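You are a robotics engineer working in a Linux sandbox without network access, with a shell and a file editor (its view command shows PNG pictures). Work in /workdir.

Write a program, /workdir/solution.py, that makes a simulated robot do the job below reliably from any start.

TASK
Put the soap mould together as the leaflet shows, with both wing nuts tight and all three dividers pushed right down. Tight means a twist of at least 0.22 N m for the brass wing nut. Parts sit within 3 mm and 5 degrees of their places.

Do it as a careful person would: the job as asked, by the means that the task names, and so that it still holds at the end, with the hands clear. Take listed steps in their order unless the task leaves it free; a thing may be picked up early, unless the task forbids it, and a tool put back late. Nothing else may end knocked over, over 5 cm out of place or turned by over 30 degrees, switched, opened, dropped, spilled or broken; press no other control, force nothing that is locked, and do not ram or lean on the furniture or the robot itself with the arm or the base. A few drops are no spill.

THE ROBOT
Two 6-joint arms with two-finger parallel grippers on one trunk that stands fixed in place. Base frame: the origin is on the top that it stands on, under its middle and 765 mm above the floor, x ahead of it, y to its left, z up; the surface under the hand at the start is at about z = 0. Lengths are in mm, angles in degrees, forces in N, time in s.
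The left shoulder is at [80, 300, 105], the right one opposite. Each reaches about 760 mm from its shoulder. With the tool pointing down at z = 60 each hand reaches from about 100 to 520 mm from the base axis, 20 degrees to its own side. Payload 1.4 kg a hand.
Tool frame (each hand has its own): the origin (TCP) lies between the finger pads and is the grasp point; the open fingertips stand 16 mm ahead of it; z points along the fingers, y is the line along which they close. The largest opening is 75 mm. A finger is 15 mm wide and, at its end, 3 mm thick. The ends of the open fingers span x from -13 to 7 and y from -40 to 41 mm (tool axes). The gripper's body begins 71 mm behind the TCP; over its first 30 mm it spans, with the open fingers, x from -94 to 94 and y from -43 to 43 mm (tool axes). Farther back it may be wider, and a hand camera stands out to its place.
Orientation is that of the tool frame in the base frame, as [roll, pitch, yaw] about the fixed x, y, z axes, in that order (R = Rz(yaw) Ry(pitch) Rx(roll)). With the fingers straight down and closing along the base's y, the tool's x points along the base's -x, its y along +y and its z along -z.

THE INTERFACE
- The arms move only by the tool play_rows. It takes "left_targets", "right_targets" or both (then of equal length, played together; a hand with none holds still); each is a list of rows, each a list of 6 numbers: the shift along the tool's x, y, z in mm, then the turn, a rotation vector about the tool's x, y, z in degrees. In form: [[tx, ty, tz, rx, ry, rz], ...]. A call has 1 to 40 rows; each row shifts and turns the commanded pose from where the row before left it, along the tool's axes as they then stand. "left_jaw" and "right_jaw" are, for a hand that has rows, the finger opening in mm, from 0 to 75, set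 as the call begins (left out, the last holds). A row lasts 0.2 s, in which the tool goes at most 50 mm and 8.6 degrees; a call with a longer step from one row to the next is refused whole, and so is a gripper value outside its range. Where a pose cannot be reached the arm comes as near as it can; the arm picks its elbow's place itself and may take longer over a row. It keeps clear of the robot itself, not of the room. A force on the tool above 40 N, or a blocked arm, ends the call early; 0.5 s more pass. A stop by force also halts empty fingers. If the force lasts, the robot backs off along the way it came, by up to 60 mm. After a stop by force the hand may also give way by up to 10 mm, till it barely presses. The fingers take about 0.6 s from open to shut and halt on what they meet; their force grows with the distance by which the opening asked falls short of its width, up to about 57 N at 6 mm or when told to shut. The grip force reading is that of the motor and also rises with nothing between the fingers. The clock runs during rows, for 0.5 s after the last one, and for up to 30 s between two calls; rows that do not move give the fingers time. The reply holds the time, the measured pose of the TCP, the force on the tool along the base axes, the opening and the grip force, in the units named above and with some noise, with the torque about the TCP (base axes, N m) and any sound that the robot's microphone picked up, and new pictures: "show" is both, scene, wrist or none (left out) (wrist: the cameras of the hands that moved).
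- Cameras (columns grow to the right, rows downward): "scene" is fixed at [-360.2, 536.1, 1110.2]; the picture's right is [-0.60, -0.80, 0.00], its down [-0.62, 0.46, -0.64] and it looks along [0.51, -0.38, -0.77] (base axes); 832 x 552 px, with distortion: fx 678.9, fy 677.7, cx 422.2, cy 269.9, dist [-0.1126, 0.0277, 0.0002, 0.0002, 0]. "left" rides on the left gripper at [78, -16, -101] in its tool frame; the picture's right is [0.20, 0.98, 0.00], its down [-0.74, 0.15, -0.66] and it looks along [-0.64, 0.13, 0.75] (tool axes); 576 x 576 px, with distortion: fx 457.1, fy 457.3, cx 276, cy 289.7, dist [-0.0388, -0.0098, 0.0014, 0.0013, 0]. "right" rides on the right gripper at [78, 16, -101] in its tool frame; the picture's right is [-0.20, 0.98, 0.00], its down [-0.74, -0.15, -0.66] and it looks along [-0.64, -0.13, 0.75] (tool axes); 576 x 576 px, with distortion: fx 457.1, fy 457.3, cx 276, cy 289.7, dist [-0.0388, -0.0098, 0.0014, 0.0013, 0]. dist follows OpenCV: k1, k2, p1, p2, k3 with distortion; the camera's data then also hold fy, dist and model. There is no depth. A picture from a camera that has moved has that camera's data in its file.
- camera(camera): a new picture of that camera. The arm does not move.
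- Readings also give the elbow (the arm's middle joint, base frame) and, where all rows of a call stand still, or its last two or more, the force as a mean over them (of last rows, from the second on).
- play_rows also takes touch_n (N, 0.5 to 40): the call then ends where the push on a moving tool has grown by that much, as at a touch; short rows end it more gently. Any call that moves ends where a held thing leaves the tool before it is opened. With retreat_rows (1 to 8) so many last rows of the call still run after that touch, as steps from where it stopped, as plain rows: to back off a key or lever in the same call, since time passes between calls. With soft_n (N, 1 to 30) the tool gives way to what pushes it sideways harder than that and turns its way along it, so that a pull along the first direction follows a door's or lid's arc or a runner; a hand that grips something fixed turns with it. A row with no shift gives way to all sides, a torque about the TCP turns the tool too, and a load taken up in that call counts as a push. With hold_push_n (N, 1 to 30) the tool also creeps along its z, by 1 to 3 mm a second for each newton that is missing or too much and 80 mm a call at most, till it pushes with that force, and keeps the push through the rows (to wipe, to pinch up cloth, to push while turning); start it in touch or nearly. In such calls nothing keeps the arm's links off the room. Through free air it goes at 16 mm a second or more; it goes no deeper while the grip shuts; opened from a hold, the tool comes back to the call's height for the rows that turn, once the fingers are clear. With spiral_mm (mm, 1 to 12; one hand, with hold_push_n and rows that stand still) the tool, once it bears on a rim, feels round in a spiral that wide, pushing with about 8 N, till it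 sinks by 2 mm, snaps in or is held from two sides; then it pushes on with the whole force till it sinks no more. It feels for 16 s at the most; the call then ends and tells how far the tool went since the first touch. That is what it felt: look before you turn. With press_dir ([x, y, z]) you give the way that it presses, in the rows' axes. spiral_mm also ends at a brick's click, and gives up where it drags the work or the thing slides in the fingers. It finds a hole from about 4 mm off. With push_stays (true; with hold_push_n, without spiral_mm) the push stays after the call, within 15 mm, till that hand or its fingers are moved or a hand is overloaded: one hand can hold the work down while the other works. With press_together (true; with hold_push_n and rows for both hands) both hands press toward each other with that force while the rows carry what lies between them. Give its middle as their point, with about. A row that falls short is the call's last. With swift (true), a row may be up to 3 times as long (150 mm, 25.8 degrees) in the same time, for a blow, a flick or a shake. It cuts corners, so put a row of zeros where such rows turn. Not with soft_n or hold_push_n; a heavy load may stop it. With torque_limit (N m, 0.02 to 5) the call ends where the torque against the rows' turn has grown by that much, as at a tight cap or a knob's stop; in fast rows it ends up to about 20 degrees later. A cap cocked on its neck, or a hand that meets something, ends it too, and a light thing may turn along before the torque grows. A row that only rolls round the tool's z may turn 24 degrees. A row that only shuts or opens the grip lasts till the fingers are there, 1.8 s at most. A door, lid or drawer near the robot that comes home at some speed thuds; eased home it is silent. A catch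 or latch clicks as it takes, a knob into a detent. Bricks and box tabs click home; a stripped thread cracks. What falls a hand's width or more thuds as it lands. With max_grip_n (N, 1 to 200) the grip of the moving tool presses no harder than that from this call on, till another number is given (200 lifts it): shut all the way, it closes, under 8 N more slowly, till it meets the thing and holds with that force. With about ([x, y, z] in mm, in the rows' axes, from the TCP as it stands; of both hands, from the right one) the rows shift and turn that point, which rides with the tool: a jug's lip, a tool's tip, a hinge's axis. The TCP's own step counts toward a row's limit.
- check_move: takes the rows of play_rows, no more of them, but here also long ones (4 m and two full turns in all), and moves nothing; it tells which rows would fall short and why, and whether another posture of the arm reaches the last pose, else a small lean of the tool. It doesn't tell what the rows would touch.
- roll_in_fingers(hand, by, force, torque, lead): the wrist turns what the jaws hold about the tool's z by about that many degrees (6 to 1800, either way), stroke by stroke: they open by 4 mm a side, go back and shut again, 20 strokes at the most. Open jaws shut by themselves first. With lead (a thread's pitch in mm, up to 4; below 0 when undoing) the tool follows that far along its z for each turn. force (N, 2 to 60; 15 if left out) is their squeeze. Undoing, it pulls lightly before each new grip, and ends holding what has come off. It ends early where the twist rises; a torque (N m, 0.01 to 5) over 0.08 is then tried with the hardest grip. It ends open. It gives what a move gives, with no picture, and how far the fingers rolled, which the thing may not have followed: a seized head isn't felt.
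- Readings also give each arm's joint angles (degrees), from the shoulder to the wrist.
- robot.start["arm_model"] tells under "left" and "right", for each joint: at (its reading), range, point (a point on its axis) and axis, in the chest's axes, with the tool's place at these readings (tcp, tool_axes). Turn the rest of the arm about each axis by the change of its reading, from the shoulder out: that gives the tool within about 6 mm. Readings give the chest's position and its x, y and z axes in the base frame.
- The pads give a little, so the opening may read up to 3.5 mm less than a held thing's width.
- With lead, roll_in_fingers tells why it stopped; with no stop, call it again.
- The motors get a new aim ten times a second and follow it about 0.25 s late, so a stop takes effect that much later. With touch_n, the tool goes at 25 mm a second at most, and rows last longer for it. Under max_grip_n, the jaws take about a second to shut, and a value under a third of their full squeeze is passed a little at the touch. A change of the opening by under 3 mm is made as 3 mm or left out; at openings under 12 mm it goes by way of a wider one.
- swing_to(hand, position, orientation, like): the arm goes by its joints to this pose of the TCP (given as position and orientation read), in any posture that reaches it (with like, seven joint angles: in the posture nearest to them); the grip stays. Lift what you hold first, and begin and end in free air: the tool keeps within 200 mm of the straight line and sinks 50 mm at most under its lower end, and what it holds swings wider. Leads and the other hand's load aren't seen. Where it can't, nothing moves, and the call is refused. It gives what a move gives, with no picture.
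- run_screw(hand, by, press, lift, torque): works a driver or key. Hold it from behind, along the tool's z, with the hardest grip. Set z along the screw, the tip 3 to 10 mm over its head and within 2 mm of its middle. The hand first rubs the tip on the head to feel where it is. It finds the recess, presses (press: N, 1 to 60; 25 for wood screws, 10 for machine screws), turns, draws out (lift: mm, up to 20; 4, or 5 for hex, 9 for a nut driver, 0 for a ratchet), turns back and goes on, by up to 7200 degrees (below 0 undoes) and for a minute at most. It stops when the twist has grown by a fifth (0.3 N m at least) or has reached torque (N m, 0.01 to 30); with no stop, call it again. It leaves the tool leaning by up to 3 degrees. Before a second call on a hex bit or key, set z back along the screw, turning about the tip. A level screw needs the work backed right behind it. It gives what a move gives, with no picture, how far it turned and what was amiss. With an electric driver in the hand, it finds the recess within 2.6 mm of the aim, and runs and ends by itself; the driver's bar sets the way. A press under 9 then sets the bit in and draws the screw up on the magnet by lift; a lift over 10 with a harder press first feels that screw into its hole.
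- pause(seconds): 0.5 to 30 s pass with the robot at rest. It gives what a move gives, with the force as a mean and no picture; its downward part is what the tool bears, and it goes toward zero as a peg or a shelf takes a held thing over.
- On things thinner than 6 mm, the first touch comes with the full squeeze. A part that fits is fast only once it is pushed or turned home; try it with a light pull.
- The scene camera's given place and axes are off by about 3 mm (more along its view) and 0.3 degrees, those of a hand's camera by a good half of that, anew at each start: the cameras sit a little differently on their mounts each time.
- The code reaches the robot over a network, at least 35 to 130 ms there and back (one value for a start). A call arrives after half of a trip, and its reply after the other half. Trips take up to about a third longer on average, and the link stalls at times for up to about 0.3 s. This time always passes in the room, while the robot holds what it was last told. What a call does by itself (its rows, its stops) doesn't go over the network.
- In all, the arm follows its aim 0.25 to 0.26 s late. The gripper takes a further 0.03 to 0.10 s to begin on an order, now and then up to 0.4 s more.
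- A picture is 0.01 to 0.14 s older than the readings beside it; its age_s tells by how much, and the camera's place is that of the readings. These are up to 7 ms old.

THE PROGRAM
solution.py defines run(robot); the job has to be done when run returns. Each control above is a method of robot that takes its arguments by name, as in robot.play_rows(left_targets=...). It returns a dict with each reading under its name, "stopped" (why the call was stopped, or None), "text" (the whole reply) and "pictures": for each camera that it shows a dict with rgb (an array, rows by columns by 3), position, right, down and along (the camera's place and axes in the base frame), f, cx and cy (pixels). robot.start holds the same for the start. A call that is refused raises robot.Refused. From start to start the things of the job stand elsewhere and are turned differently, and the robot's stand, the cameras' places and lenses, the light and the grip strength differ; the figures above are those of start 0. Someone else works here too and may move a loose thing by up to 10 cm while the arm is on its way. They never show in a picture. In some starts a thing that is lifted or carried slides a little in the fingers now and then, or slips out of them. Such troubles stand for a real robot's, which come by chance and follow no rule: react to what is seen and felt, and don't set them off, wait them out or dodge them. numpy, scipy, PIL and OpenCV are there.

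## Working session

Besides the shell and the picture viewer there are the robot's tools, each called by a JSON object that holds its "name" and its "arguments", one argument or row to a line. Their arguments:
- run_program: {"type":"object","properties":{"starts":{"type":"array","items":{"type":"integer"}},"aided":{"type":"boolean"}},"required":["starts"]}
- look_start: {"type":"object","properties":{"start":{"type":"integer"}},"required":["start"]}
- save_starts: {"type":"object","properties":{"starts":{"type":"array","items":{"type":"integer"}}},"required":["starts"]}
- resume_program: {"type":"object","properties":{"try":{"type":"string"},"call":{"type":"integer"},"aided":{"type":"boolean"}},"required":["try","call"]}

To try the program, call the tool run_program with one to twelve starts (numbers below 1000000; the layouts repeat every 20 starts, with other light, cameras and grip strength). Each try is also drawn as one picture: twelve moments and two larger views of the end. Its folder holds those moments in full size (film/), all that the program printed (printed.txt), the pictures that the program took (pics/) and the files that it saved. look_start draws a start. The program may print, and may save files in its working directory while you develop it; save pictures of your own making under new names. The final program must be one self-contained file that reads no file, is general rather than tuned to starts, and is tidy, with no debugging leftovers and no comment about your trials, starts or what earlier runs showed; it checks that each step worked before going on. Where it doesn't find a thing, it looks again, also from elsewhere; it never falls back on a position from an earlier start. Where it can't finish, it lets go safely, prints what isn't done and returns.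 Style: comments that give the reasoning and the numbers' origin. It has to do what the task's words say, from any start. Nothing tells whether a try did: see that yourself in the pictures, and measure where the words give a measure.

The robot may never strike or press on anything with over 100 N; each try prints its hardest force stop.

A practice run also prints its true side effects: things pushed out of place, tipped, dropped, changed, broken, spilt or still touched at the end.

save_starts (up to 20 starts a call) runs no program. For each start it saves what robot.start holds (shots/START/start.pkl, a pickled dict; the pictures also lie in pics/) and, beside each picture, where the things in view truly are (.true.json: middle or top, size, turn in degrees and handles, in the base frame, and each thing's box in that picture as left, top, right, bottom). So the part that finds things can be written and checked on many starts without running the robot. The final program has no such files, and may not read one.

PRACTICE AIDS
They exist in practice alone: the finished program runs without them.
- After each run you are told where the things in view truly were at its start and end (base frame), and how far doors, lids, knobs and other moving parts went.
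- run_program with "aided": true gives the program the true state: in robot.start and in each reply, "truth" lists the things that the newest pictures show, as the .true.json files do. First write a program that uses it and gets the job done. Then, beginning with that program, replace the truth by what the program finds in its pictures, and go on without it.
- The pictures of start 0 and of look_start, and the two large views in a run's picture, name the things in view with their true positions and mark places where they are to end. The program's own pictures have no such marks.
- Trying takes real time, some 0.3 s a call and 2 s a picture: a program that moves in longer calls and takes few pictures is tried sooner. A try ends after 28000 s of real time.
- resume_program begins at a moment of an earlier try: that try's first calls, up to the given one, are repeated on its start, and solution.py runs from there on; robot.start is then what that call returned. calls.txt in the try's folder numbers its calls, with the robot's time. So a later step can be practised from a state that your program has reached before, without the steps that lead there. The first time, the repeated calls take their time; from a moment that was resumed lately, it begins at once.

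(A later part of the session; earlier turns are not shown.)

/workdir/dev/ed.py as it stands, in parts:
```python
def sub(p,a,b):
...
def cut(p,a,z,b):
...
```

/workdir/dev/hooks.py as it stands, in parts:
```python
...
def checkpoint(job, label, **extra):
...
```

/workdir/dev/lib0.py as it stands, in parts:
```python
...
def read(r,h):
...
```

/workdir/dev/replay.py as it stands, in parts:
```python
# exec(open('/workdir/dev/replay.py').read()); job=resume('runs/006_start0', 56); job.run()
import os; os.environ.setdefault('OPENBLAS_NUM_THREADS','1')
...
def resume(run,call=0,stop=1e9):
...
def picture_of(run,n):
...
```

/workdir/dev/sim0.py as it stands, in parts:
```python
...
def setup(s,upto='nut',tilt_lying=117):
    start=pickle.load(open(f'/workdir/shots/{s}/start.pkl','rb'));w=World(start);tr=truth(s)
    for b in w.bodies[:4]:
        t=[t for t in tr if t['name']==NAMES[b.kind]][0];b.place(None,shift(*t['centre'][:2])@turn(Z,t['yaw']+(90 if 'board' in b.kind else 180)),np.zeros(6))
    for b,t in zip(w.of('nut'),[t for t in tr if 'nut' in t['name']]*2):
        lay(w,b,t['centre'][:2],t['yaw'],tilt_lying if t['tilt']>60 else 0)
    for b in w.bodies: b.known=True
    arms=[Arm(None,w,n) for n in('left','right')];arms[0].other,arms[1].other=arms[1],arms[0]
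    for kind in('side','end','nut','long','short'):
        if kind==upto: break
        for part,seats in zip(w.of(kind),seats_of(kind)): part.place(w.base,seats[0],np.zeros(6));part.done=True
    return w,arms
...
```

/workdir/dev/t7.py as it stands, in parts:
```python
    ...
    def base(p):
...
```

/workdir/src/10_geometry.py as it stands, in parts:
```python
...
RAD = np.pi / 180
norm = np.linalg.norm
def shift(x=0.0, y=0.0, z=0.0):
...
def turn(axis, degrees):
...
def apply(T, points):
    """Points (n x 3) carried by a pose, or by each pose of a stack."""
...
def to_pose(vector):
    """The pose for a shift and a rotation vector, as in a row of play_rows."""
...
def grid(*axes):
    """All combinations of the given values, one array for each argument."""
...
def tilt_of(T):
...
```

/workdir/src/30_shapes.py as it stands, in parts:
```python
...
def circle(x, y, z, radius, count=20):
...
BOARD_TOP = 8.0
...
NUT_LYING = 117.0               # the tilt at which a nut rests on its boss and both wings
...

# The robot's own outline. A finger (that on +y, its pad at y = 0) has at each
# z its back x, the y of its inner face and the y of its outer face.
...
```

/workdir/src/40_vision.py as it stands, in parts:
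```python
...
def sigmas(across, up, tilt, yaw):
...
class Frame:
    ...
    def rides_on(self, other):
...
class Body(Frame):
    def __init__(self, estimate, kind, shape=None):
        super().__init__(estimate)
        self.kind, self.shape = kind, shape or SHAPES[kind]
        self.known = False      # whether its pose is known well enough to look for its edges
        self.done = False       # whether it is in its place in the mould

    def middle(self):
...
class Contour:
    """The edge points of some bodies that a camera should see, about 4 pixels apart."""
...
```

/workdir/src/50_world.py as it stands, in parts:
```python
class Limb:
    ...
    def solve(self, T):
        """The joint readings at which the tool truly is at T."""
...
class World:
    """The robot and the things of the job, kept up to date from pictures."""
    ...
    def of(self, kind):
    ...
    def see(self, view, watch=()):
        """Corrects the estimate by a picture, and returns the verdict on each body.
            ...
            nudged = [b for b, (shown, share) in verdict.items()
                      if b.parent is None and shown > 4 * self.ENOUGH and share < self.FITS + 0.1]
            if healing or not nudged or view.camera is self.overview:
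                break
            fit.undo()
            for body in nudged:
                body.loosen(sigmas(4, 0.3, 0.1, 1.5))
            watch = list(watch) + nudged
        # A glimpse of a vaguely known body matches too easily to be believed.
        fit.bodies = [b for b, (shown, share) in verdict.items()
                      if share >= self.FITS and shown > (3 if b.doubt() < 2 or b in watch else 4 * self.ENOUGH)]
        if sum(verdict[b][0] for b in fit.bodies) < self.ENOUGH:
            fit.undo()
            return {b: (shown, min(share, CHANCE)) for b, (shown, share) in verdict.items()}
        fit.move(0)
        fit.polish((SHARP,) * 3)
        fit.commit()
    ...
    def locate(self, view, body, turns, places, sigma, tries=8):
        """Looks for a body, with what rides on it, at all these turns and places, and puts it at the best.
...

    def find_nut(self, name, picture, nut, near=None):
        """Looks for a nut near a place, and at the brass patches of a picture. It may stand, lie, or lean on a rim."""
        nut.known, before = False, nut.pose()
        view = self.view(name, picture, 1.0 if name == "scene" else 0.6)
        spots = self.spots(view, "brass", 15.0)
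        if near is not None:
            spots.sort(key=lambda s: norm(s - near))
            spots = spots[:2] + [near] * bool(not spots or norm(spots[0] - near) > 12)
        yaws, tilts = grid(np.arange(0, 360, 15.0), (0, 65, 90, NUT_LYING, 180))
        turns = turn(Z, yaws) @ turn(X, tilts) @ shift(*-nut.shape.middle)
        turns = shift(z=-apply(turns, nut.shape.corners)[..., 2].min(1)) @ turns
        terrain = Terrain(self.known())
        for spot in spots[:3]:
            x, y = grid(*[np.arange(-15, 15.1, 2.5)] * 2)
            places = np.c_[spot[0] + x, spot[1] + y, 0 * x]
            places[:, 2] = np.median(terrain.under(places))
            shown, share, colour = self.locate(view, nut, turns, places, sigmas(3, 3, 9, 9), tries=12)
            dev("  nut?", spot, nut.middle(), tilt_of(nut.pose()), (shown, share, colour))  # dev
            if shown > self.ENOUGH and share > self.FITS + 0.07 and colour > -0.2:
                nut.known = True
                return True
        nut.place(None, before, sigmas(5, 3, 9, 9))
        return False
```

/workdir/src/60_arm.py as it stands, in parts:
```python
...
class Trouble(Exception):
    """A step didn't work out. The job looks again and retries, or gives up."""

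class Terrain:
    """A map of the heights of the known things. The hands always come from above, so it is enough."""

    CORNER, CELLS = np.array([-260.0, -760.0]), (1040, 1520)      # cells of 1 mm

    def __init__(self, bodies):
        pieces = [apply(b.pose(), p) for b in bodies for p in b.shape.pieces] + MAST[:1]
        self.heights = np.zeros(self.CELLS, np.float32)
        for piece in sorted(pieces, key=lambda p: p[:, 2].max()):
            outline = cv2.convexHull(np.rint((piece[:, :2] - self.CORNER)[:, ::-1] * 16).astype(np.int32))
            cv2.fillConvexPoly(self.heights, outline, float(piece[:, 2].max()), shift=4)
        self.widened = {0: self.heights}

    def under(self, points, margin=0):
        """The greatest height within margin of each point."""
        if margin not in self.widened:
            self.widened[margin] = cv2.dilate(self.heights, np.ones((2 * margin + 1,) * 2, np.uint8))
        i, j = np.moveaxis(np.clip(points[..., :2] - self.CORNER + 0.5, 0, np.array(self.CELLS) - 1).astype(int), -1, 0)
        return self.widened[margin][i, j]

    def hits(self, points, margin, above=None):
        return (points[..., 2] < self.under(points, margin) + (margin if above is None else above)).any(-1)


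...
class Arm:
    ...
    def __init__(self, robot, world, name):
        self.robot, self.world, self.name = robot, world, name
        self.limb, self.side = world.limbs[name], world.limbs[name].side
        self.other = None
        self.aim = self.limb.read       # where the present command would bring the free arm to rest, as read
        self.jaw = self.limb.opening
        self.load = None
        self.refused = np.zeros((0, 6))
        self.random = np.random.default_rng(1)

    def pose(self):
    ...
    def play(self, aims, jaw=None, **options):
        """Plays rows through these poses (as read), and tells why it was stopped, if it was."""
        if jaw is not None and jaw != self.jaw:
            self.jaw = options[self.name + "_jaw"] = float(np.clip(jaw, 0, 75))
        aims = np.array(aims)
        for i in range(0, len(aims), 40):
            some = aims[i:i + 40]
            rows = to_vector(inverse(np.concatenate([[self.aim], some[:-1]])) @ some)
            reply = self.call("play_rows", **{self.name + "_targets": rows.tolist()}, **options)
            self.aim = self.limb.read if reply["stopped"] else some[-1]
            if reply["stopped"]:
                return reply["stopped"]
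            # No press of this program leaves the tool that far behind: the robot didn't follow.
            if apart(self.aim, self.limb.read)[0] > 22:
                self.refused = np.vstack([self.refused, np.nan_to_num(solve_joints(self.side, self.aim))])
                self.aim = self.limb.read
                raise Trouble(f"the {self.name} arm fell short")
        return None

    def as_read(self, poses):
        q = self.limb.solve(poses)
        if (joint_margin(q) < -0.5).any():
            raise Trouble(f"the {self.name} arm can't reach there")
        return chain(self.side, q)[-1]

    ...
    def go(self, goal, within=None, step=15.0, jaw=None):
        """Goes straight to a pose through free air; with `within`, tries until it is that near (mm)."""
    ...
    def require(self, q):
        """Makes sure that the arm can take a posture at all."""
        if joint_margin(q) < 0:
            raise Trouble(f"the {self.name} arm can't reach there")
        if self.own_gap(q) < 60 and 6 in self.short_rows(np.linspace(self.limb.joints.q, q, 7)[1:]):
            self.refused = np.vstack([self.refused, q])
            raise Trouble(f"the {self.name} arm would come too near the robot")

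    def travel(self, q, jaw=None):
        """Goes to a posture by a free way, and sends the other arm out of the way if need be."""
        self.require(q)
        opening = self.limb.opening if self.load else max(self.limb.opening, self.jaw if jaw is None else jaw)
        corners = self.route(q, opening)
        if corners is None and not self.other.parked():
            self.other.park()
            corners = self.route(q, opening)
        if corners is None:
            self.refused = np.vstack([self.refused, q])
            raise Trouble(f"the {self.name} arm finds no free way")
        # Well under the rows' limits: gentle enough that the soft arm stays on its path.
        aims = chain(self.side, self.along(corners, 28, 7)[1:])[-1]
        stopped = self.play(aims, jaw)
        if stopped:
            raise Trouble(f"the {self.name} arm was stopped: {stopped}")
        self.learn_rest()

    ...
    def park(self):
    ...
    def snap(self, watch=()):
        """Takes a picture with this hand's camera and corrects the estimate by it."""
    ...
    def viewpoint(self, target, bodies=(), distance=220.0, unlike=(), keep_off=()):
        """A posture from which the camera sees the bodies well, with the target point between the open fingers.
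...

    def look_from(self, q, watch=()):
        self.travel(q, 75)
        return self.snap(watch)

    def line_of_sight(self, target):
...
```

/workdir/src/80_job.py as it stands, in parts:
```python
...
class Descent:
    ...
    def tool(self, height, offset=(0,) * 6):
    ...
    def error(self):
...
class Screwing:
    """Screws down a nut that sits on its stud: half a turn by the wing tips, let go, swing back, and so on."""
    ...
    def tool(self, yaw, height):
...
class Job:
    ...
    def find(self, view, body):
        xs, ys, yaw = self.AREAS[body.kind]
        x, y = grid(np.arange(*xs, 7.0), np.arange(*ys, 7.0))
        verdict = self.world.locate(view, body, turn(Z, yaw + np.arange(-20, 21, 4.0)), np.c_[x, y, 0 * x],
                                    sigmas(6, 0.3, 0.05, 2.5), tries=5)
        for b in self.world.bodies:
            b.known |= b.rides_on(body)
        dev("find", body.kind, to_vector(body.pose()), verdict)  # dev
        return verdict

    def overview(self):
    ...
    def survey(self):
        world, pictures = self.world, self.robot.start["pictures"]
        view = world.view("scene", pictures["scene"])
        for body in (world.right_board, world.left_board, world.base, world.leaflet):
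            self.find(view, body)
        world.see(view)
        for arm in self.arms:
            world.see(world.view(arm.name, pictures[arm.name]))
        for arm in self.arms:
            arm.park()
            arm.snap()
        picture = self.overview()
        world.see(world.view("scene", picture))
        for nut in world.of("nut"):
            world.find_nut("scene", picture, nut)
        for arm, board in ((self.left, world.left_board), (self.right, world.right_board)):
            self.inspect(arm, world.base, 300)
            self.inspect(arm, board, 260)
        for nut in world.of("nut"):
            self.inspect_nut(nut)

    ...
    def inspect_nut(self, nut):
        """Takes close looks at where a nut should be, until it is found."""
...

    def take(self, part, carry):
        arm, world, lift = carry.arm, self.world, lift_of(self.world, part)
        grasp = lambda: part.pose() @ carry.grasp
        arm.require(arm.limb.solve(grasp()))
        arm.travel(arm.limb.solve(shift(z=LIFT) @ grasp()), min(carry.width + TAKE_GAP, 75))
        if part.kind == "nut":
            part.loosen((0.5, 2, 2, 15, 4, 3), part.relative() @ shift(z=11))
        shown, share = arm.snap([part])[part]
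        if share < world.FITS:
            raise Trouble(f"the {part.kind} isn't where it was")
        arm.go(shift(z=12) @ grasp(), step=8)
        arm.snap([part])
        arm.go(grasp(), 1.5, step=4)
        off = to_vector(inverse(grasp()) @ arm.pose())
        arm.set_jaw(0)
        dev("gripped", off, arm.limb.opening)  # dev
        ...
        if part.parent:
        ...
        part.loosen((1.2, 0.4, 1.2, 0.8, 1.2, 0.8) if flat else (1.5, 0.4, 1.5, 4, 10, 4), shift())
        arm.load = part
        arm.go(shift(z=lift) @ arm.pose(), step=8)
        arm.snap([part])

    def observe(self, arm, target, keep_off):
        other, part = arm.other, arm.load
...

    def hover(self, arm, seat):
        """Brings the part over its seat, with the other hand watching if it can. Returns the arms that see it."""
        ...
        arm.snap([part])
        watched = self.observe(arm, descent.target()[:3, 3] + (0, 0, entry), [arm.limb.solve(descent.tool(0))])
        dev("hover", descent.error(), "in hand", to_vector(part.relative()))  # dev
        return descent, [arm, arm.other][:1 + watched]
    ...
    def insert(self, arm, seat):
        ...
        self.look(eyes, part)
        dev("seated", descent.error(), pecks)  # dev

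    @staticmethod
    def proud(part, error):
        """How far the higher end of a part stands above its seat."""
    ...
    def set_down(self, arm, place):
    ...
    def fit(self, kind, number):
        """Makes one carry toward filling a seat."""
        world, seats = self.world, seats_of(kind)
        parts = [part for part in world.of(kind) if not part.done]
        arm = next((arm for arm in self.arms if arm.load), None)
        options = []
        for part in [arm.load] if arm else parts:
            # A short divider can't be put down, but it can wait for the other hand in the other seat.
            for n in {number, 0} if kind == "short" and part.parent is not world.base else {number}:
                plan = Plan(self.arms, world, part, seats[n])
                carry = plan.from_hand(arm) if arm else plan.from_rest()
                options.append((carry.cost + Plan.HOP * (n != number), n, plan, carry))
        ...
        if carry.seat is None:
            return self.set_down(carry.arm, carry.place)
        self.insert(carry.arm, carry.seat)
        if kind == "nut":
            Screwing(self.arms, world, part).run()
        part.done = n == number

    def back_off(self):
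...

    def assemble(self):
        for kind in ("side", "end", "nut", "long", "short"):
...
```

```bash
cd /workdir && cat dev/ed.py && cat > /tmp/e.py <<'E'
exec(open('dev/ed.py').read())
sub(30,'''# The robot's own outline.''','''# The tilts about its length at which a part can come to rest; the other things only stand.
RESTS = {"side": (0, 90, 180), "end": (0, 55, -90, 180), "long": (0, 90), "short": (0, 90),
         "nut": (0, 65, 90, NUT_LYING, 180)}

# The robot's own outline.''')
sub(40,'''        self.done = False ''','''        self.suspect = False    # whether a picture showed its place plainly, and it wasn't there
        self.done = False ''')
s=open('src/50_world.py').read()
s=s[:s.index('    def find_nut')]+'''    def find(self, name, picture, body, near):
        """Looks in a picture for a lost body, in any pose in which it can rest, and leaves it at the likeliest.

        A nut is looked for at the brass patches, anything else as far from `near` as it can have been moved.
        Returns whether the picture bears that pose out.
        """
        nut, shape, known = body.kind == "nut", body.shape, [b for b in self.known() if not b.rides_on(body)]
        # The guesses lie some 3 pixels apart in the scaled picture.
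        view = self.view(name, picture, 1.0 if name == "scene" else 0.6 if nut else 0.36)
        offsets = np.arange(-15, 15.1, 2.5) if nut else np.arange(-120, 121, 6.0)
        centres = [near]
        if nut:
            spots = sorted(self.spots(view, "brass", 15.0), key=lambda spot: norm(spot - near))
            centres = spots[:2] + centres * bool(not spots or norm(spots[0] - near) > 12)
        else:
            # The edges of its twin, or of anything else that is known, must not count for it.
            for pixel in Contour(view, view.camera.pose(), known, known).pixels:
                cv2.circle(view.blocked, tuple(map(int, pixel + 0.5)), 2, 0.0, -1)
        yaws, tilts = grid(np.arange(0, 360, min(8 / shape.radius / RAD, 15)), RESTS.get(body.kind, [0]))
        turns = turn(Z, yaws) @ turn(X, tilts) @ shift(*-shape.middle)
        turns = shift(z=-apply(turns, shape.corners)[..., 2].min(1)) @ turns
        ground = Terrain(known)
        ground.widened[0] = cv2.medianBlur(ground.heights.clip(0, 255).astype(np.uint8), 31)
        angle = min(4 / shape.radius / RAD, 9)
        sigma = sigmas(3, 3, 9, angle) if body.kind in RESTS else sigmas(6, 0.3, 0.05, 2.5)
        for centre in centres:
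            x, y = grid(offsets, offsets)
            places = np.c_[centre[0] + x, centre[1] + y, 0 * x][np.hypot(x, y) < 1.1 * offsets[-1]]
            places[:, 2] = ground.under(places)
            shown, share, colour = self.locate(view, body, turns, places, sigma, tries=12)
            dev("  find?", body.kind, centre, body.middle(), tilt_of(body.pose()), (shown, share, colour))  # dev
            if shown > self.ENOUGH and share > self.FITS + 0.07 and colour > -0.2:
                return True
        return False
'''
open('src/50_world.py','w').write(s)
E
python3 /tmp/e.py
cat > dev/t9.py <<'E'
exec(open('/workdir/dev/replay.py').read())
import copy
Job.inspect_nut=lambda s,n:None
World.find_nut=lambda *a:None
for run in sys.argv[1:]:
    job,_=resume(run)
    try: job.survey()
    except Done: pass
    w=job.world; dev=lambda *a:print(*a)
    _,sp=picture_of(run,9)
    for b in w.bodies[4:11]:
        for name,p in (('right',job.right.picture),):
            if b.middle()[1]>0: continue
            keep=(b.parent,b.local,w.estimate.mean.copy(),w.estimate.spread.copy()); m=b.middle(); b.known=False
            t=time.time(); ok=w.find(name,p,b,m+(40,-30,0)); print('   ->',name,b.kind,ok,b.middle()-m,'%.1fs'%(time.time()-t))
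            b.parent,b.local,w.estimate.mean,w.estimate.spread=keep; b.known=True
    dev=lambda *a:None
E
python3 dev/t9.py 016_start3 016_start1
```

```text
def sub(p,a,b):
    p='/workdir/src/'+[f for f in __import__('os').listdir('/workdir/src') if f.startswith(str(p))][0]
    s=open(p).read(); assert s.count(a)==1,(p,a,s.count(a)); open(p,'w').write(s.replace(a,b))
def cut(p,a,z,b):
    "replace from a up to (not including) z; z=None: to the end"
    p='/workdir/src/'+[f for f in __import__('os').listdir('/workdir/src') if f.startswith(str(p))][0]
    s=open(p).read(); assert s.count(a)==1,(p,a,s.count(a)); i=s.index(a); j=len(s) if z is None else s.index(z,i+1); open(p,'w').write(s[:i]+b+s[j:])
  find? end [ 368.   -227.35   35.97] [ 332.18 -180.55   36.77] 1.2245073879439072 (np.float64(33.269177224521314), np.float64(0.5242039125511099), np.float64(0.06470587674309225))
   -> right end True [ 4.17 16.8   0.79] 4.7s
  find? end [ 367.46 -297.33   35.96] [ 326.63 -267.39   35.85] 0.966266185964964 (np.float64(28.030602479619045), np.float64(0.7186483963163323), np.float64(0.08695651137310526))
   -> right end True [-0.83 -0.06 -0.11] 4.7s
  find? short [ 267.27 -366.31   42.02] [ 388.58 -370.93   33.93] 2.3079850380956892 (np.float64(5.1221877153331645), np.float64(0.5790063933468538), np.float64(-0.5))
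   -> right short False [161.31 -34.62  -8.09] 1.8s
  find? short [ 392.02 -366.96   41.96] [ 349.93 -336.47   41.37] 0.5158517534451972 (np.float64(13.495114413591452), np.float64(0.788229829606364), np.float64(0.34782608695652173))
   -> right short True [-2.09  0.49 -0.6 ] 1.7s
  find? end [ 432.91 -198.61   36.03] [ 392.45 -168.78   36.14] 0.5833112013779758 (np.float64(29.951389503228157), np.float64(0.82276915287918), np.float64(0.1))
   -> right end True [-0.47 -0.17  0.1 ] 5.0s
  find? end [ 432.02 -268.78   36.11] [ 391.79 -239.3    35.89] 0.9893703451908041 (np.float64(35.13569702178044), np.float64(0.7385310188776034), np.float64(0.08947369090297766))
   -> right end True [-0.23 -0.53 -0.22] 4.8s
  find? short [ 331.15 -337.3    42.06] [ 290.59 -308.08   41.79] 1.4178359411658505 (np.float64(6.3297259254446505), np.float64(0.7562342511310465), np.float64(0.40476190476190477))
   -> right short False [-0.56 -0.77 -0.28] 1.6s
  find? short [ 456.24 -338.75   42.05] [ 415.24 -309.1    42.06] 0.8248229235647481 (np.float64(13.381940500166662), np.float64(0.7592648915434429), np.float64(0.4))
   -> right short True [-1.   -0.35  0.01] 1.7s
```

```bash
cd /workdir && cat > /tmp/e.py <<'E'
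exec(open('dev/ed.py').read())
sub(40,'''        self.done = False       # whether it is in its place in the mould''','''        self.seat = None        # the number of its place in the mould, once it is there for good''')
sub(50,'''        # A glimpse of a vaguely known body''','''        for body, (shown, share) in verdict.items():
            if shown > self.ENOUGH * (1 if body in watch else 3):
                body.suspect = share < self.FITS - 0.05
        # A glimpse of a vaguely known body''')
sub(60,'''class Terrain:''','''class NoWay(Trouble):
    """A move was found to be impossible before it began."""


class Terrain:''')
s=open('src/60_arm.py').read()
for t in ("can't reach there","would come too near the robot","finds no free way"):
    s=s.replace('raise Trouble(f"the {self.name} arm '+t,'raise NoWay(f"the {self.name} arm '+t)
open('src/60_arm.py','w').write(s)
sub(60,'''        self.load = None
''','''        self.load, self.grip = None, 0.0    # what it holds, and the opening at which it took that
''')
sub(60,'''            if reply["stopped"]:
                return reply["stopped"]
''','''            self.check_grip()
            self.other.check_grip()
            if reply["stopped"]:
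                return reply["stopped"]
''')
sub(60,'''    def as_read(self, poses):''','''    def check_grip(self):
        """The thinnest part holds the fingers 3 mm apart, so they close by more than half of that if it slips out."""
        part = self.load
        if part and self.limb.opening < self.grip - 1.8:
            part.place(None, part.pose(), np.zeros(6))
            part.known, self.load = False, None
            raise Trouble(f"the {part.kind} slipped from the fingers")

    def as_read(self, poses):''')
sub(60,'''    def look_from(self, q, watch=()):
        self.travel(q, 75)
        return self.snap(watch)
''','''    def look_at(self, target, bodies, distance, unlike=(), keep_off=()):
        """Takes a picture from such a viewpoint, watching the first body. Returns the verdicts, or None if it can't."""
        for _ in range(3):
            q = self.viewpoint(target, bodies, distance, unlike, keep_off)
            if q is None:
                break
            try:
                self.travel(q, 75)
            except NoWay:
                dev("  no way to a viewpoint", self.name, q)  # dev
                continue
            return self.snap(bodies[:1])
        return None
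''')
cut(80,'''        picture = self.overview()
        world.see(world.view("scene", picture))''','''    def take(self''','''        world.see(world.view("scene", self.overview()))
        for arm, board in ((self.left, world.left_board), (self.right, world.right_board)):
            arm.look_at(world.base.middle(), [world.base], 300)
            arm.look_at(board.middle(), [board], 260)
        # The nuts lie loose; the search for them begins at the free end of their board.
        for nut in world.of("nut"):
            nut.place(None, world.right_board.pose() @ shift(-100, 30, BOARD_TOP), np.zeros(6))

    def visit(self, body, place, unlike=()):
        """Looks closely at a place with the nearer free hand. Returns that arm and the verdicts, or two None."""
        distance = np.clip(140 + body.shape.radius, 170, 280) if body.known or body.kind == "nut" else 270
        for arm in sorted(self.arms, key=lambda arm: -arm.side * place[1]):
            verdict = None if arm.load else arm.look_at(place, [body] * body.known, distance, unlike)
            if verdict is not None:
                return arm, verdict
        return None, None

    def confirm(self, body, unlike=()):
        """Whether a close look, or else a second one from another side, bears out where a thing is thought to be."""
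        for _ in range(2):
            arm, verdict = self.visit(body, body.middle(), unlike)
            if arm is None:
                return not body.suspect
            if verdict[body][1] > self.world.FITS + 0.07:
                return True
            unlike = [*unlike, arm.line_of_sight(body.middle())]
        return False

    def search(self, body):
        """Finds a thing anew: where the overview hints at it, where it was last, and then all over the table."""
        world, last = self.world, body.middle() * (1, 1, 0) + (0, 0, 20)
        body.known, body.seat = False, None
        for arm in self.arms:
            arm.park()
        world.find("scene", self.overview(), body, last)
        x, y = grid((130, 280, 430), np.arange(-450, 451, 150.0))
        for place in [body.middle(), last] + sorted(np.c_[x, y, 0 * x + 20], key=lambda place: norm(place - last)):
            # What shows at the rim of a picture is looked at again, squarely.
            for again in (False, True):
                arm, _ = self.visit(body, place)
                if not (arm and world.find(arm.name, arm.picture, body, place)):
                    break
                if again or norm(body.middle() - place) < 40:
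                    body.known = True
                    world.see(world.view(arm.name, arm.picture), [body])
                    if self.confirm(body, [arm.line_of_sight(body.middle())]):
                        dev("found", body.kind, body.middle(), tilt_of(body.pose()))  # dev
                        return
                    body.known = False
                    break
                place = body.middle()
        body.place(None, shift(*last), np.zeros(6))
        raise Trouble(f"the {body.kind} is lost")

    def review(self):
        """Makes sure of every thing that is missing or that a picture has cast doubt on."""
        for body in self.world.bodies:
            if body is not self.world.leaflet and body not in (self.left.load, self.right.load):
                if not body.known or (body.suspect and not self.confirm(body)):
                    self.search(body)
                body.suspect = False

''')
sub(80,'''            b.known |= b.rides_on(body)''','''            b.known |= b.rides_on(body)''')
sub(80,'''        shown, share = arm.snap([part])[part]
        if share < world.FITS:
            raise Trouble(f"the {part.kind} isn't where it was")
        arm.go(shift(z=12) @ grasp(), step=8)
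        arm.snap([part])
''','''        self.expect(arm, part)
        arm.go(shift(z=12) @ grasp(), step=8)
        self.expect(arm, part)
''')
sub(80,'''    def take(self''','''    def expect(self, arm, body):
        """Takes a picture, which must show the thing where it is thought to be."""
        if arm.snap([body])[body][1] < self.world.FITS:
            body.suspect = True
            raise Trouble(f"the {body.kind} isn't where it was")

    def take(self''')
sub(80,'''        arm.load = part
''','''        arm.load, arm.grip = part, arm.limb.opening
''')
cut(80,'''    def observe(self''','''    def hover(self''','')
sub(80,'''        watched = self.observe(arm, descent.target()[:3, 3] + (0, 0, entry), [arm.limb.solve(descent.tool(0))])
''','''        target = descent.target()[:3, 3] + (0, 0, entry)
        watched = arm.other.look_at(target, [part, self.world.base], 200 if part.kind == "nut" else 240,
                                    [arm.line_of_sight(target)], [arm.limb.solve(descent.tool(0))]) is not None
        if self.world.base.suspect:
            raise Trouble("the base isn't where it was")
''')
sub(80,'''        if part.kind == "nut":
            self.inspect_nut(part)
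        else:
            arm.snap([part])
''','''        if part.kind == "nut":
            # It rocks as it rights itself, so it is looked for anew.
            spot, part.known = apply(place, part.shape.middle[None])[0], False
            part.known = self.examine(part, spot)
        else:
            arm.snap([part])
''')
cut(80,'''    def search(self, body):''','''    def review(self''','''    def examine(self, body, place):
        """Whether a lost thing turns up near a place. What shows at the picture's rim is looked at again, squarely."""
        world, first = self.world, place
        for again in (False, True):
            arm, _ = self.visit(body, place)
            if not (arm and world.find(arm.name, arm.picture, body, place)):
                break
            if again or norm(body.middle() - place) < 40:
                body.known = True
                world.see(world.view(arm.name, arm.picture), [body])
                if self.confirm(body, [arm.line_of_sight(body.middle())]):
                    dev("found", body.kind, body.middle(), tilt_of(body.pose()))  # dev
                    return True
                break
            place = body.middle()
        body.known = False
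        body.place(None, shift(*(first - body.shape.middle)), np.zeros(6))
        return False

    def search(self, body):
        """Finds a thing anew: where the overview hints at it, where it was last, and then all over the table."""
        last = body.middle() * (1, 1, 0) + (0, 0, 20)
        body.known, body.seat = False, None
        for arm in self.arms:
            arm.park()
        self.world.find("scene", self.overview(), body, last)
        x, y = grid((130, 280, 430), np.arange(-450, 451, 150.0))
        raster = sorted(np.c_[x, y, 0 * x + 20], key=lambda place: norm(place - last))
        if not any(self.examine(body, place) for place in [body.middle(), last, *raster, last]):
            raise Trouble(f"the {body.kind} is lost")

''')
sub(80,'''            part.known = self.examine(part, spot)
''','''            self.examine(part, spot)
''')
sub(80,'''if not part.done]
''','''if part.seat is None]
''')
sub(80,'''        arm = next((arm for arm in self.arms if arm.load), None)
''','''        arm = next((arm for arm in self.arms if arm.load), None)
        for part in parts:
            if kind == "nut" and part.parent is world.base:
                Screwing(self.arms, world, part).run()
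                part.seat = number
                return
''')
sub(80,'''        if kind == "nut":
            Screwing(self.arms, world, part).run()
        part.done = n == number
''','''        if kind != "nut" and n == number:
            part.seat = number
''')
sub(80,'''            return self.set_down(carry.arm, carry.place)
''','''            self.set_down(carry.arm, carry.place)
            return
''')
sub(80,'''        dev("seated", descent.error(), pecks)  # dev
''','''        error = descent.error()
        dev("seated", error, pecks)  # dev
        if part.suspect or norm(error[:2]) > 3 or self.proud(part, error) > 3:
            raise Trouble(f"the {part.kind} doesn't sit right")
        if part.kind != "nut":
            part.place(world.base, seat @ to_pose(error * (1, 0.5, 0, 0, 0, 0)), sigmas(0.4, 0.4, 0.3, 0.1))
''')
cut(80,'''    def assemble(self):''',None,'''    def open_steps(self):
        """The leaflet's steps that are still to do. The far short divider goes first, for it may need the near seat."""
        steps = [("side", 0), ("side", 1), ("end", 0), ("end", 1), ("nut", 0), ("nut", 1), ("long", 0), ("short", 1), ("short", 0)]
        return [(kind, number) for kind, number in steps if all(part.seat != number for part in self.world.of(kind))]

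    def assemble(self):
        step, tries, stuck = None, 0, False
        while self.open_steps():
            if step != self.open_steps()[0]:
                step, tries = self.open_steps()[0], 0
                for arm in self.arms:
                    arm.refused = arm.refused[:0]
            tries += 1
            if tries > 10:
                raise Trouble(f"the {step[0]} can't be fitted")
            try:
                if stuck:
                    self.back_off()
                stuck = False
                self.review()
                if step == self.open_steps()[0]:
                    self.fit(*step)
            except Trouble as trouble:
                dev("TROUBLE", trouble)  # dev
                stuck = True
            checkpoint(self, step[0] + "_stuck" * stuck)  # dev

    def run(self):
        if not self.world.base.known:
            self.survey()
            checkpoint(self, "survey")  # dev
        self.assemble()
        for arm in self.arms:
            arm.park()


def run(robot):
    Job(robot).run()
''')
E
python3 /tmp/e.py; cat dev/noscrew.py; grep -n "\.done" src/*.py dev/*.py; sed -i 's/part.done=True/part.seat=0/' dev/sim0.py; python3 dev/build.py dev
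```

```text
Screwing.run = lambda self: None
dev/sim0.py:12:        for part,seats in zip(w.of(kind),seats_of(kind)): part.place(w.base,seats[0],np.zeros(6));part.done=True
2176 lines
```

```bash
cd /workdir && cat > /tmp/e.py <<'E'
exec(open('dev/ed.py').read())
sub(80,'''            raise Trouble(f"the {part.kind} doesn't sit right")
''','''            if part.kind == "nut":
                part.place(None, part.pose(), sigmas(2, 2, 5, 5))
            raise Trouble(f"the {part.kind} doesn't sit right")
''')
E
python3 /tmp/e.py; python3 dev/build.py dev
```

```text
2178 lines
```

{"name": "run_program", "arguments": {
  "starts": [1,2,3,4],
  "aided": true
}}

```text
start 1: the program ran to its end; ended at 128 s after 159 calls; force stops 0; side effects: mould side is still touched; picture: runs/017_start1/film.png
truly, at the start (base frame, mm): soap mould base middle [318.0, 54.0, 46.0], turned -90.0 degrees; soap mould side middle [357.0, 398.0, 38.0], turned -1.0 degrees; soap mould end middle [387.0, -165.0, 36.0], turned -90.0 degrees; short soap divider middle [286.0, -305.0, 42.0], turned 0.0 degrees; soap mould side middle [356.0, 328.0, 38.0], turned -1.0 degrees; soap mould end middle [387.0, -235.0, 36.0], turned -90.0 degrees; short soap divider middle [411.0, -305.0, 42.0], turned 0.0 degrees; long soap divider middle [356.0, 258.0, 42.0], turned -1.0 degrees; brass wing nut middle [226.0, -175.0, 17.0], turned -88.0 degrees; brass wing nut middle [218.0, -264.0, 17.0], turned 167.0 degrees; left soap mould parts board middle [356.0, 328.0, 12.0], turned -91.0 degrees; right soap mould parts board middle [347.0, -227.0, 12.0], turned -90.0 degrees; soap mould leaflet middle [593.0, 45.0, 133.0], turned -90.0 degrees; nativity scene ground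 middle [345.0, 378.0, -209.0], turned 0.0 degrees
truly, at the end (base frame, mm): soap mould base middle [318.0, 54.0, 46.0], turned -90.0 degrees; soap mould side middle [369.0, 54.0, 46.0], turned -90.0 degrees; soap mould end middle [387.0, -165.0, 36.0], turned -90.0 degrees; short soap divider middle [286.0, -305.0, 42.0], turned 0.0 degrees; soap mould side middle [131.0, 131.0, 108.0], turned 60.0 degrees; soap mould end middle [387.0, -235.0, 36.0], turned -90.0 degrees; short soap divider middle [411.0, -305.0, 42.0], turned 0.0 degrees; long soap divider middle [356.0, 258.0, 42.0], turned -1.0 degrees; brass wing nut middle [226.0, -175.0, 17.0], turned -88.0 degrees; brass wing nut middle [218.0, -264.0, 17.0], turned 167.0 degrees; right soap mould parts board middle [347.0, -227.0, 12.0], turned -90.0 degrees; left soap mould parts board middle [356.0, 328.0, 12.0], turned -91.0 degrees; soap mould leaflet middle [593.0, 45.0, 133.0], turned -90.0 degrees
Traceback (most recent call last):
  File "solution.py", line 2163, in run
    else: job.run()
          ~~~~~~~^^
  File "solution.py", line 2079, in run
    self.assemble()
    ~~~~~~~~~~~~~^^
  File "solution.py", line 2062, in assemble
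    raise Trouble(f"the {step[0]} can't be fitted")
<run_path>.Trouble: the side can't be fitted

start 2: the program ran to its end; ended at 234 s after 260 calls; force stops 0; side effects: none; picture: runs/017_start2/film.png
truly, at the start (base frame, mm): soap mould base middle [308.0, 56.0, 46.0], turned -90.0 degrees; soap mould side middle [336.0, 406.0, 38.0], turned 0.0 degrees; soap mould end middle [373.0, -152.0, 36.0], turned -87.0 degrees; short soap divider middle [282.0, -297.0, 42.0], turned 3.0 degrees; soap mould side middle [336.0, 336.0, 38.0], turned 0.0 degrees; soap mould end middle [378.0, -222.0, 36.0], turned -87.0 degrees; short soap divider middle [407.0, -290.0, 42.0], turned 3.0 degrees; long soap divider middle [337.0, 266.0, 42.0], turned 0.0 degrees; brass wing nut middle [238.0, -157.0, 20.0], turned -87.0 degrees; brass wing nut middle [212.0, -254.0, 17.0], turned -36.0 degrees; left soap mould parts board middle [336.0, 336.0, 12.0], turned -90.0 degrees; right soap mould parts board middle [337.0, -216.0, 12.0], turned -87.0 degrees; soap mould leaflet middle [578.0, 57.0, 133.0], turned -89.0 degrees
truly, at the end (base frame, mm): soap mould base middle [308.0, 56.0, 46.0], turned -90.0 degrees; soap mould side middle [359.0, 56.0, 46.0], turned -90.0 degrees; soap mould end middle [310.0, -56.0, 48.0], turned -90.0 degrees; short soap divider middle [282.0, -297.0, 42.0], turned 3.0 degrees; soap mould side middle [257.0, 55.0, 46.0], turned -90.0 degrees; soap mould end middle [161.0, 70.0, 28.0], turned -11.0 degrees; short soap divider middle [407.0, -290.0, 42.0], turned 3.0 degrees; long soap divider middle [337.0, 266.0, 42.0], turned 0.0 degrees; brass wing nut middle [238.0, -157.0, 20.0], turned -87.0 degrees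; brass wing nut middle [214.0, -255.0, 17.0], turned -36.0 degrees; left soap mould parts board middle [336.0, 337.0, 12.0], turned -90.0 degrees; right soap mould parts board middle [337.0, -216.0, 12.0], turned -87.0 degrees; soap mould leaflet middle [578.0, 57.0, 133.0], turned -89.0 degrees
Traceback (most recent call last):
  File "solution.py", line 2163, in run
    else: job.run()
          ~~~~~~~^^
  File "solution.py", line 2079, in run
    self.assemble()
    ~~~~~~~~~~~~~^^
  File "solution.py", line 2062, in assemble
    raise Trouble(f"the {step[0]} can't be fitted")
<run_path>.Trouble: the end can't be fitted

start 3: the program ran to its end; ended at 152 s after 146 calls; force stops 0; side effects: mould side is still touched; picture: runs/017_start3/film.png
truly, at the start (base frame, mm): soap mould base middle [266.0, 25.0, 46.0], turned -90.0 degrees; soap mould side middle [302.0, 372.0, 38.0], turned 1.0 degrees; soap mould end middle [335.0, -170.0, 36.0], turned -85.0 degrees; short soap divider middle [224.0, -333.0, 42.0], turned 0.0 degrees; soap mould side middle [304.0, 302.0, 38.0], turned 1.0 degrees; soap mould end middle [324.0, -264.0, 36.0], turned -90.0 degrees; short soap divider middle [349.0, -334.0, 42.0], turned 0.0 degrees; long soap divider middle [305.0, 232.0, 42.0], turned 1.0 degrees; brass wing nut middle [178.0, -157.0, 17.0], turned 118.0 degrees; brass wing nut middle [209.0, -283.0, 17.0], turned -95.0 degrees; left soap mould parts board middle [303.0, 302.0, 12.0], turned -89.0 degrees; right soap mould parts board middle [285.0, -255.0, 12.0], turned -90.0 degrees; soap mould leaflet middle [549.0, 27.0, 133.0], turned -88.0 degrees
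truly, at the end (base frame, mm): soap mould base middle [266.0, 25.0, 46.0], turned -90.0 degrees; soap mould side middle [305.0, 374.0, 75.0], turned 1.0 degrees; soap mould end middle [335.0, -170.0, 36.0], turned -85.0 degrees; short soap divider middle [224.0, -333.0, 42.0], turned 0.0 degrees; soap mould side middle [316.0, 25.0, 46.0], turned -90.0 degrees; soap mould end middle [324.0, -264.0, 36.0], turned -90.0 degrees; short soap divider middle [349.0, -334.0, 42.0], turned 0.0 degrees; long soap divider middle [305.0, 232.0, 42.0], turned 1.0 degrees; brass wing nut middle [178.0, -157.0, 17.0], turned 118.0 degrees; brass wing nut middle [209.0, -283.0, 17.0], turned -95.0 degrees; left soap mould parts board middle [303.0, 302.0, 12.0], turned -89.0 degrees; right soap mould parts board middle [285.0, -255.0, 12.0], turned -90.0 degrees; soap mould leaflet middle [549.0, 27.0, 133.0], turned -88.0 degrees; cheese safe base middle [285.0, 350.0, -346.0], turned 0.0 degrees
Traceback (most recent call last):
  File "solution.py", line 2163, in run
    else: job.run()
          ~~~~~~~^^
  File "solution.py", line 2079, in run
    self.assemble()
    ~~~~~~~~~~~~~^^
  File "solution.py", line 2062, in assemble
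    raise Trouble(f"the {step[0]} can't be fitted")
<run_path>.Trouble: the side can't be fitted

start 4: the program ran to its end; ended at 166 s after 164 calls; force stops 0; side effects: none; picture: runs/017_start4/film.png
truly, at the start (base frame, mm): soap mould base middle [307.0, 28.0, 46.0], turned -94.0 degrees; soap mould side middle [364.0, 375.0, 38.0], turned -4.0 degrees; soap mould end middle [359.0, -195.0, 36.0], turned -94.0 degrees; short soap divider middle [249.0, -327.0, 42.0], turned -4.0 degrees; soap mould side middle [358.0, 305.0, 38.0], turned -4.0 degrees; soap mould end middle [354.0, -265.0, 36.0], turned -94.0 degrees; short soap divider middle [373.0, -336.0, 42.0], turned -4.0 degrees; long soap divider middle [353.0, 235.0, 42.0], turned -4.0 degrees; brass wing nut middle [211.0, -150.0, 17.0], turned -59.0 degrees; brass wing nut middle [197.0, -288.0, 17.0], turned -171.0 degrees; left soap mould parts board middle [358.0, 305.0, 12.0], turned -94.0 degrees; right soap mould parts board middle [315.0, -253.0, 12.0], turned -94.0 degrees; soap mould leaflet middle [576.0, 7.0, 133.0], turned -93.0 degrees
truly, at the end (base frame, mm): soap mould base middle [307.0, 28.0, 46.0], turned -94.0 degrees; soap mould side middle [358.0, 25.0, 46.0], turned -94.0 degrees; soap mould end middle [359.0, -195.0, 36.0], turned -94.0 degrees; short soap divider middle [249.0, -327.0, 42.0], turned -4.0 degrees; soap mould side middle [256.0, 32.0, 46.0], turned -94.0 degrees; soap mould end middle [354.0, -265.0, 36.0], turned -94.0 degrees; short soap divider middle [373.0, -336.0, 42.0], turned -4.0 degrees; long soap divider middle [353.0, 235.0, 42.0], turned -4.0 degrees; brass wing nut middle [211.0, -150.0, 17.0], turned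 -59.0 degrees; brass wing nut middle [197.0, -288.0, 17.0], turned -171.0 degrees; right soap mould parts board middle [315.0, -253.0, 12.0], turned -94.0 degrees; soap mould leaflet middle [576.0, 7.0, 133.0], turned -93.0 degrees; left soap mould parts board middle [358.0, 305.0, 12.0], turned -94.0 degrees
Traceback (most recent call last):
  File "solution.py", line 2163, in run
    else: job.run()
          ~~~~~~~^^
  File "solution.py", line 2079, in run
    self.assemble()
    ~~~~~~~~~~~~~^^
  File "solution.py", line 2062, in assemble
    raise Trouble(f"the {step[0]} can't be fitted")
<run_path>.Trouble: the end can't be fitted
```

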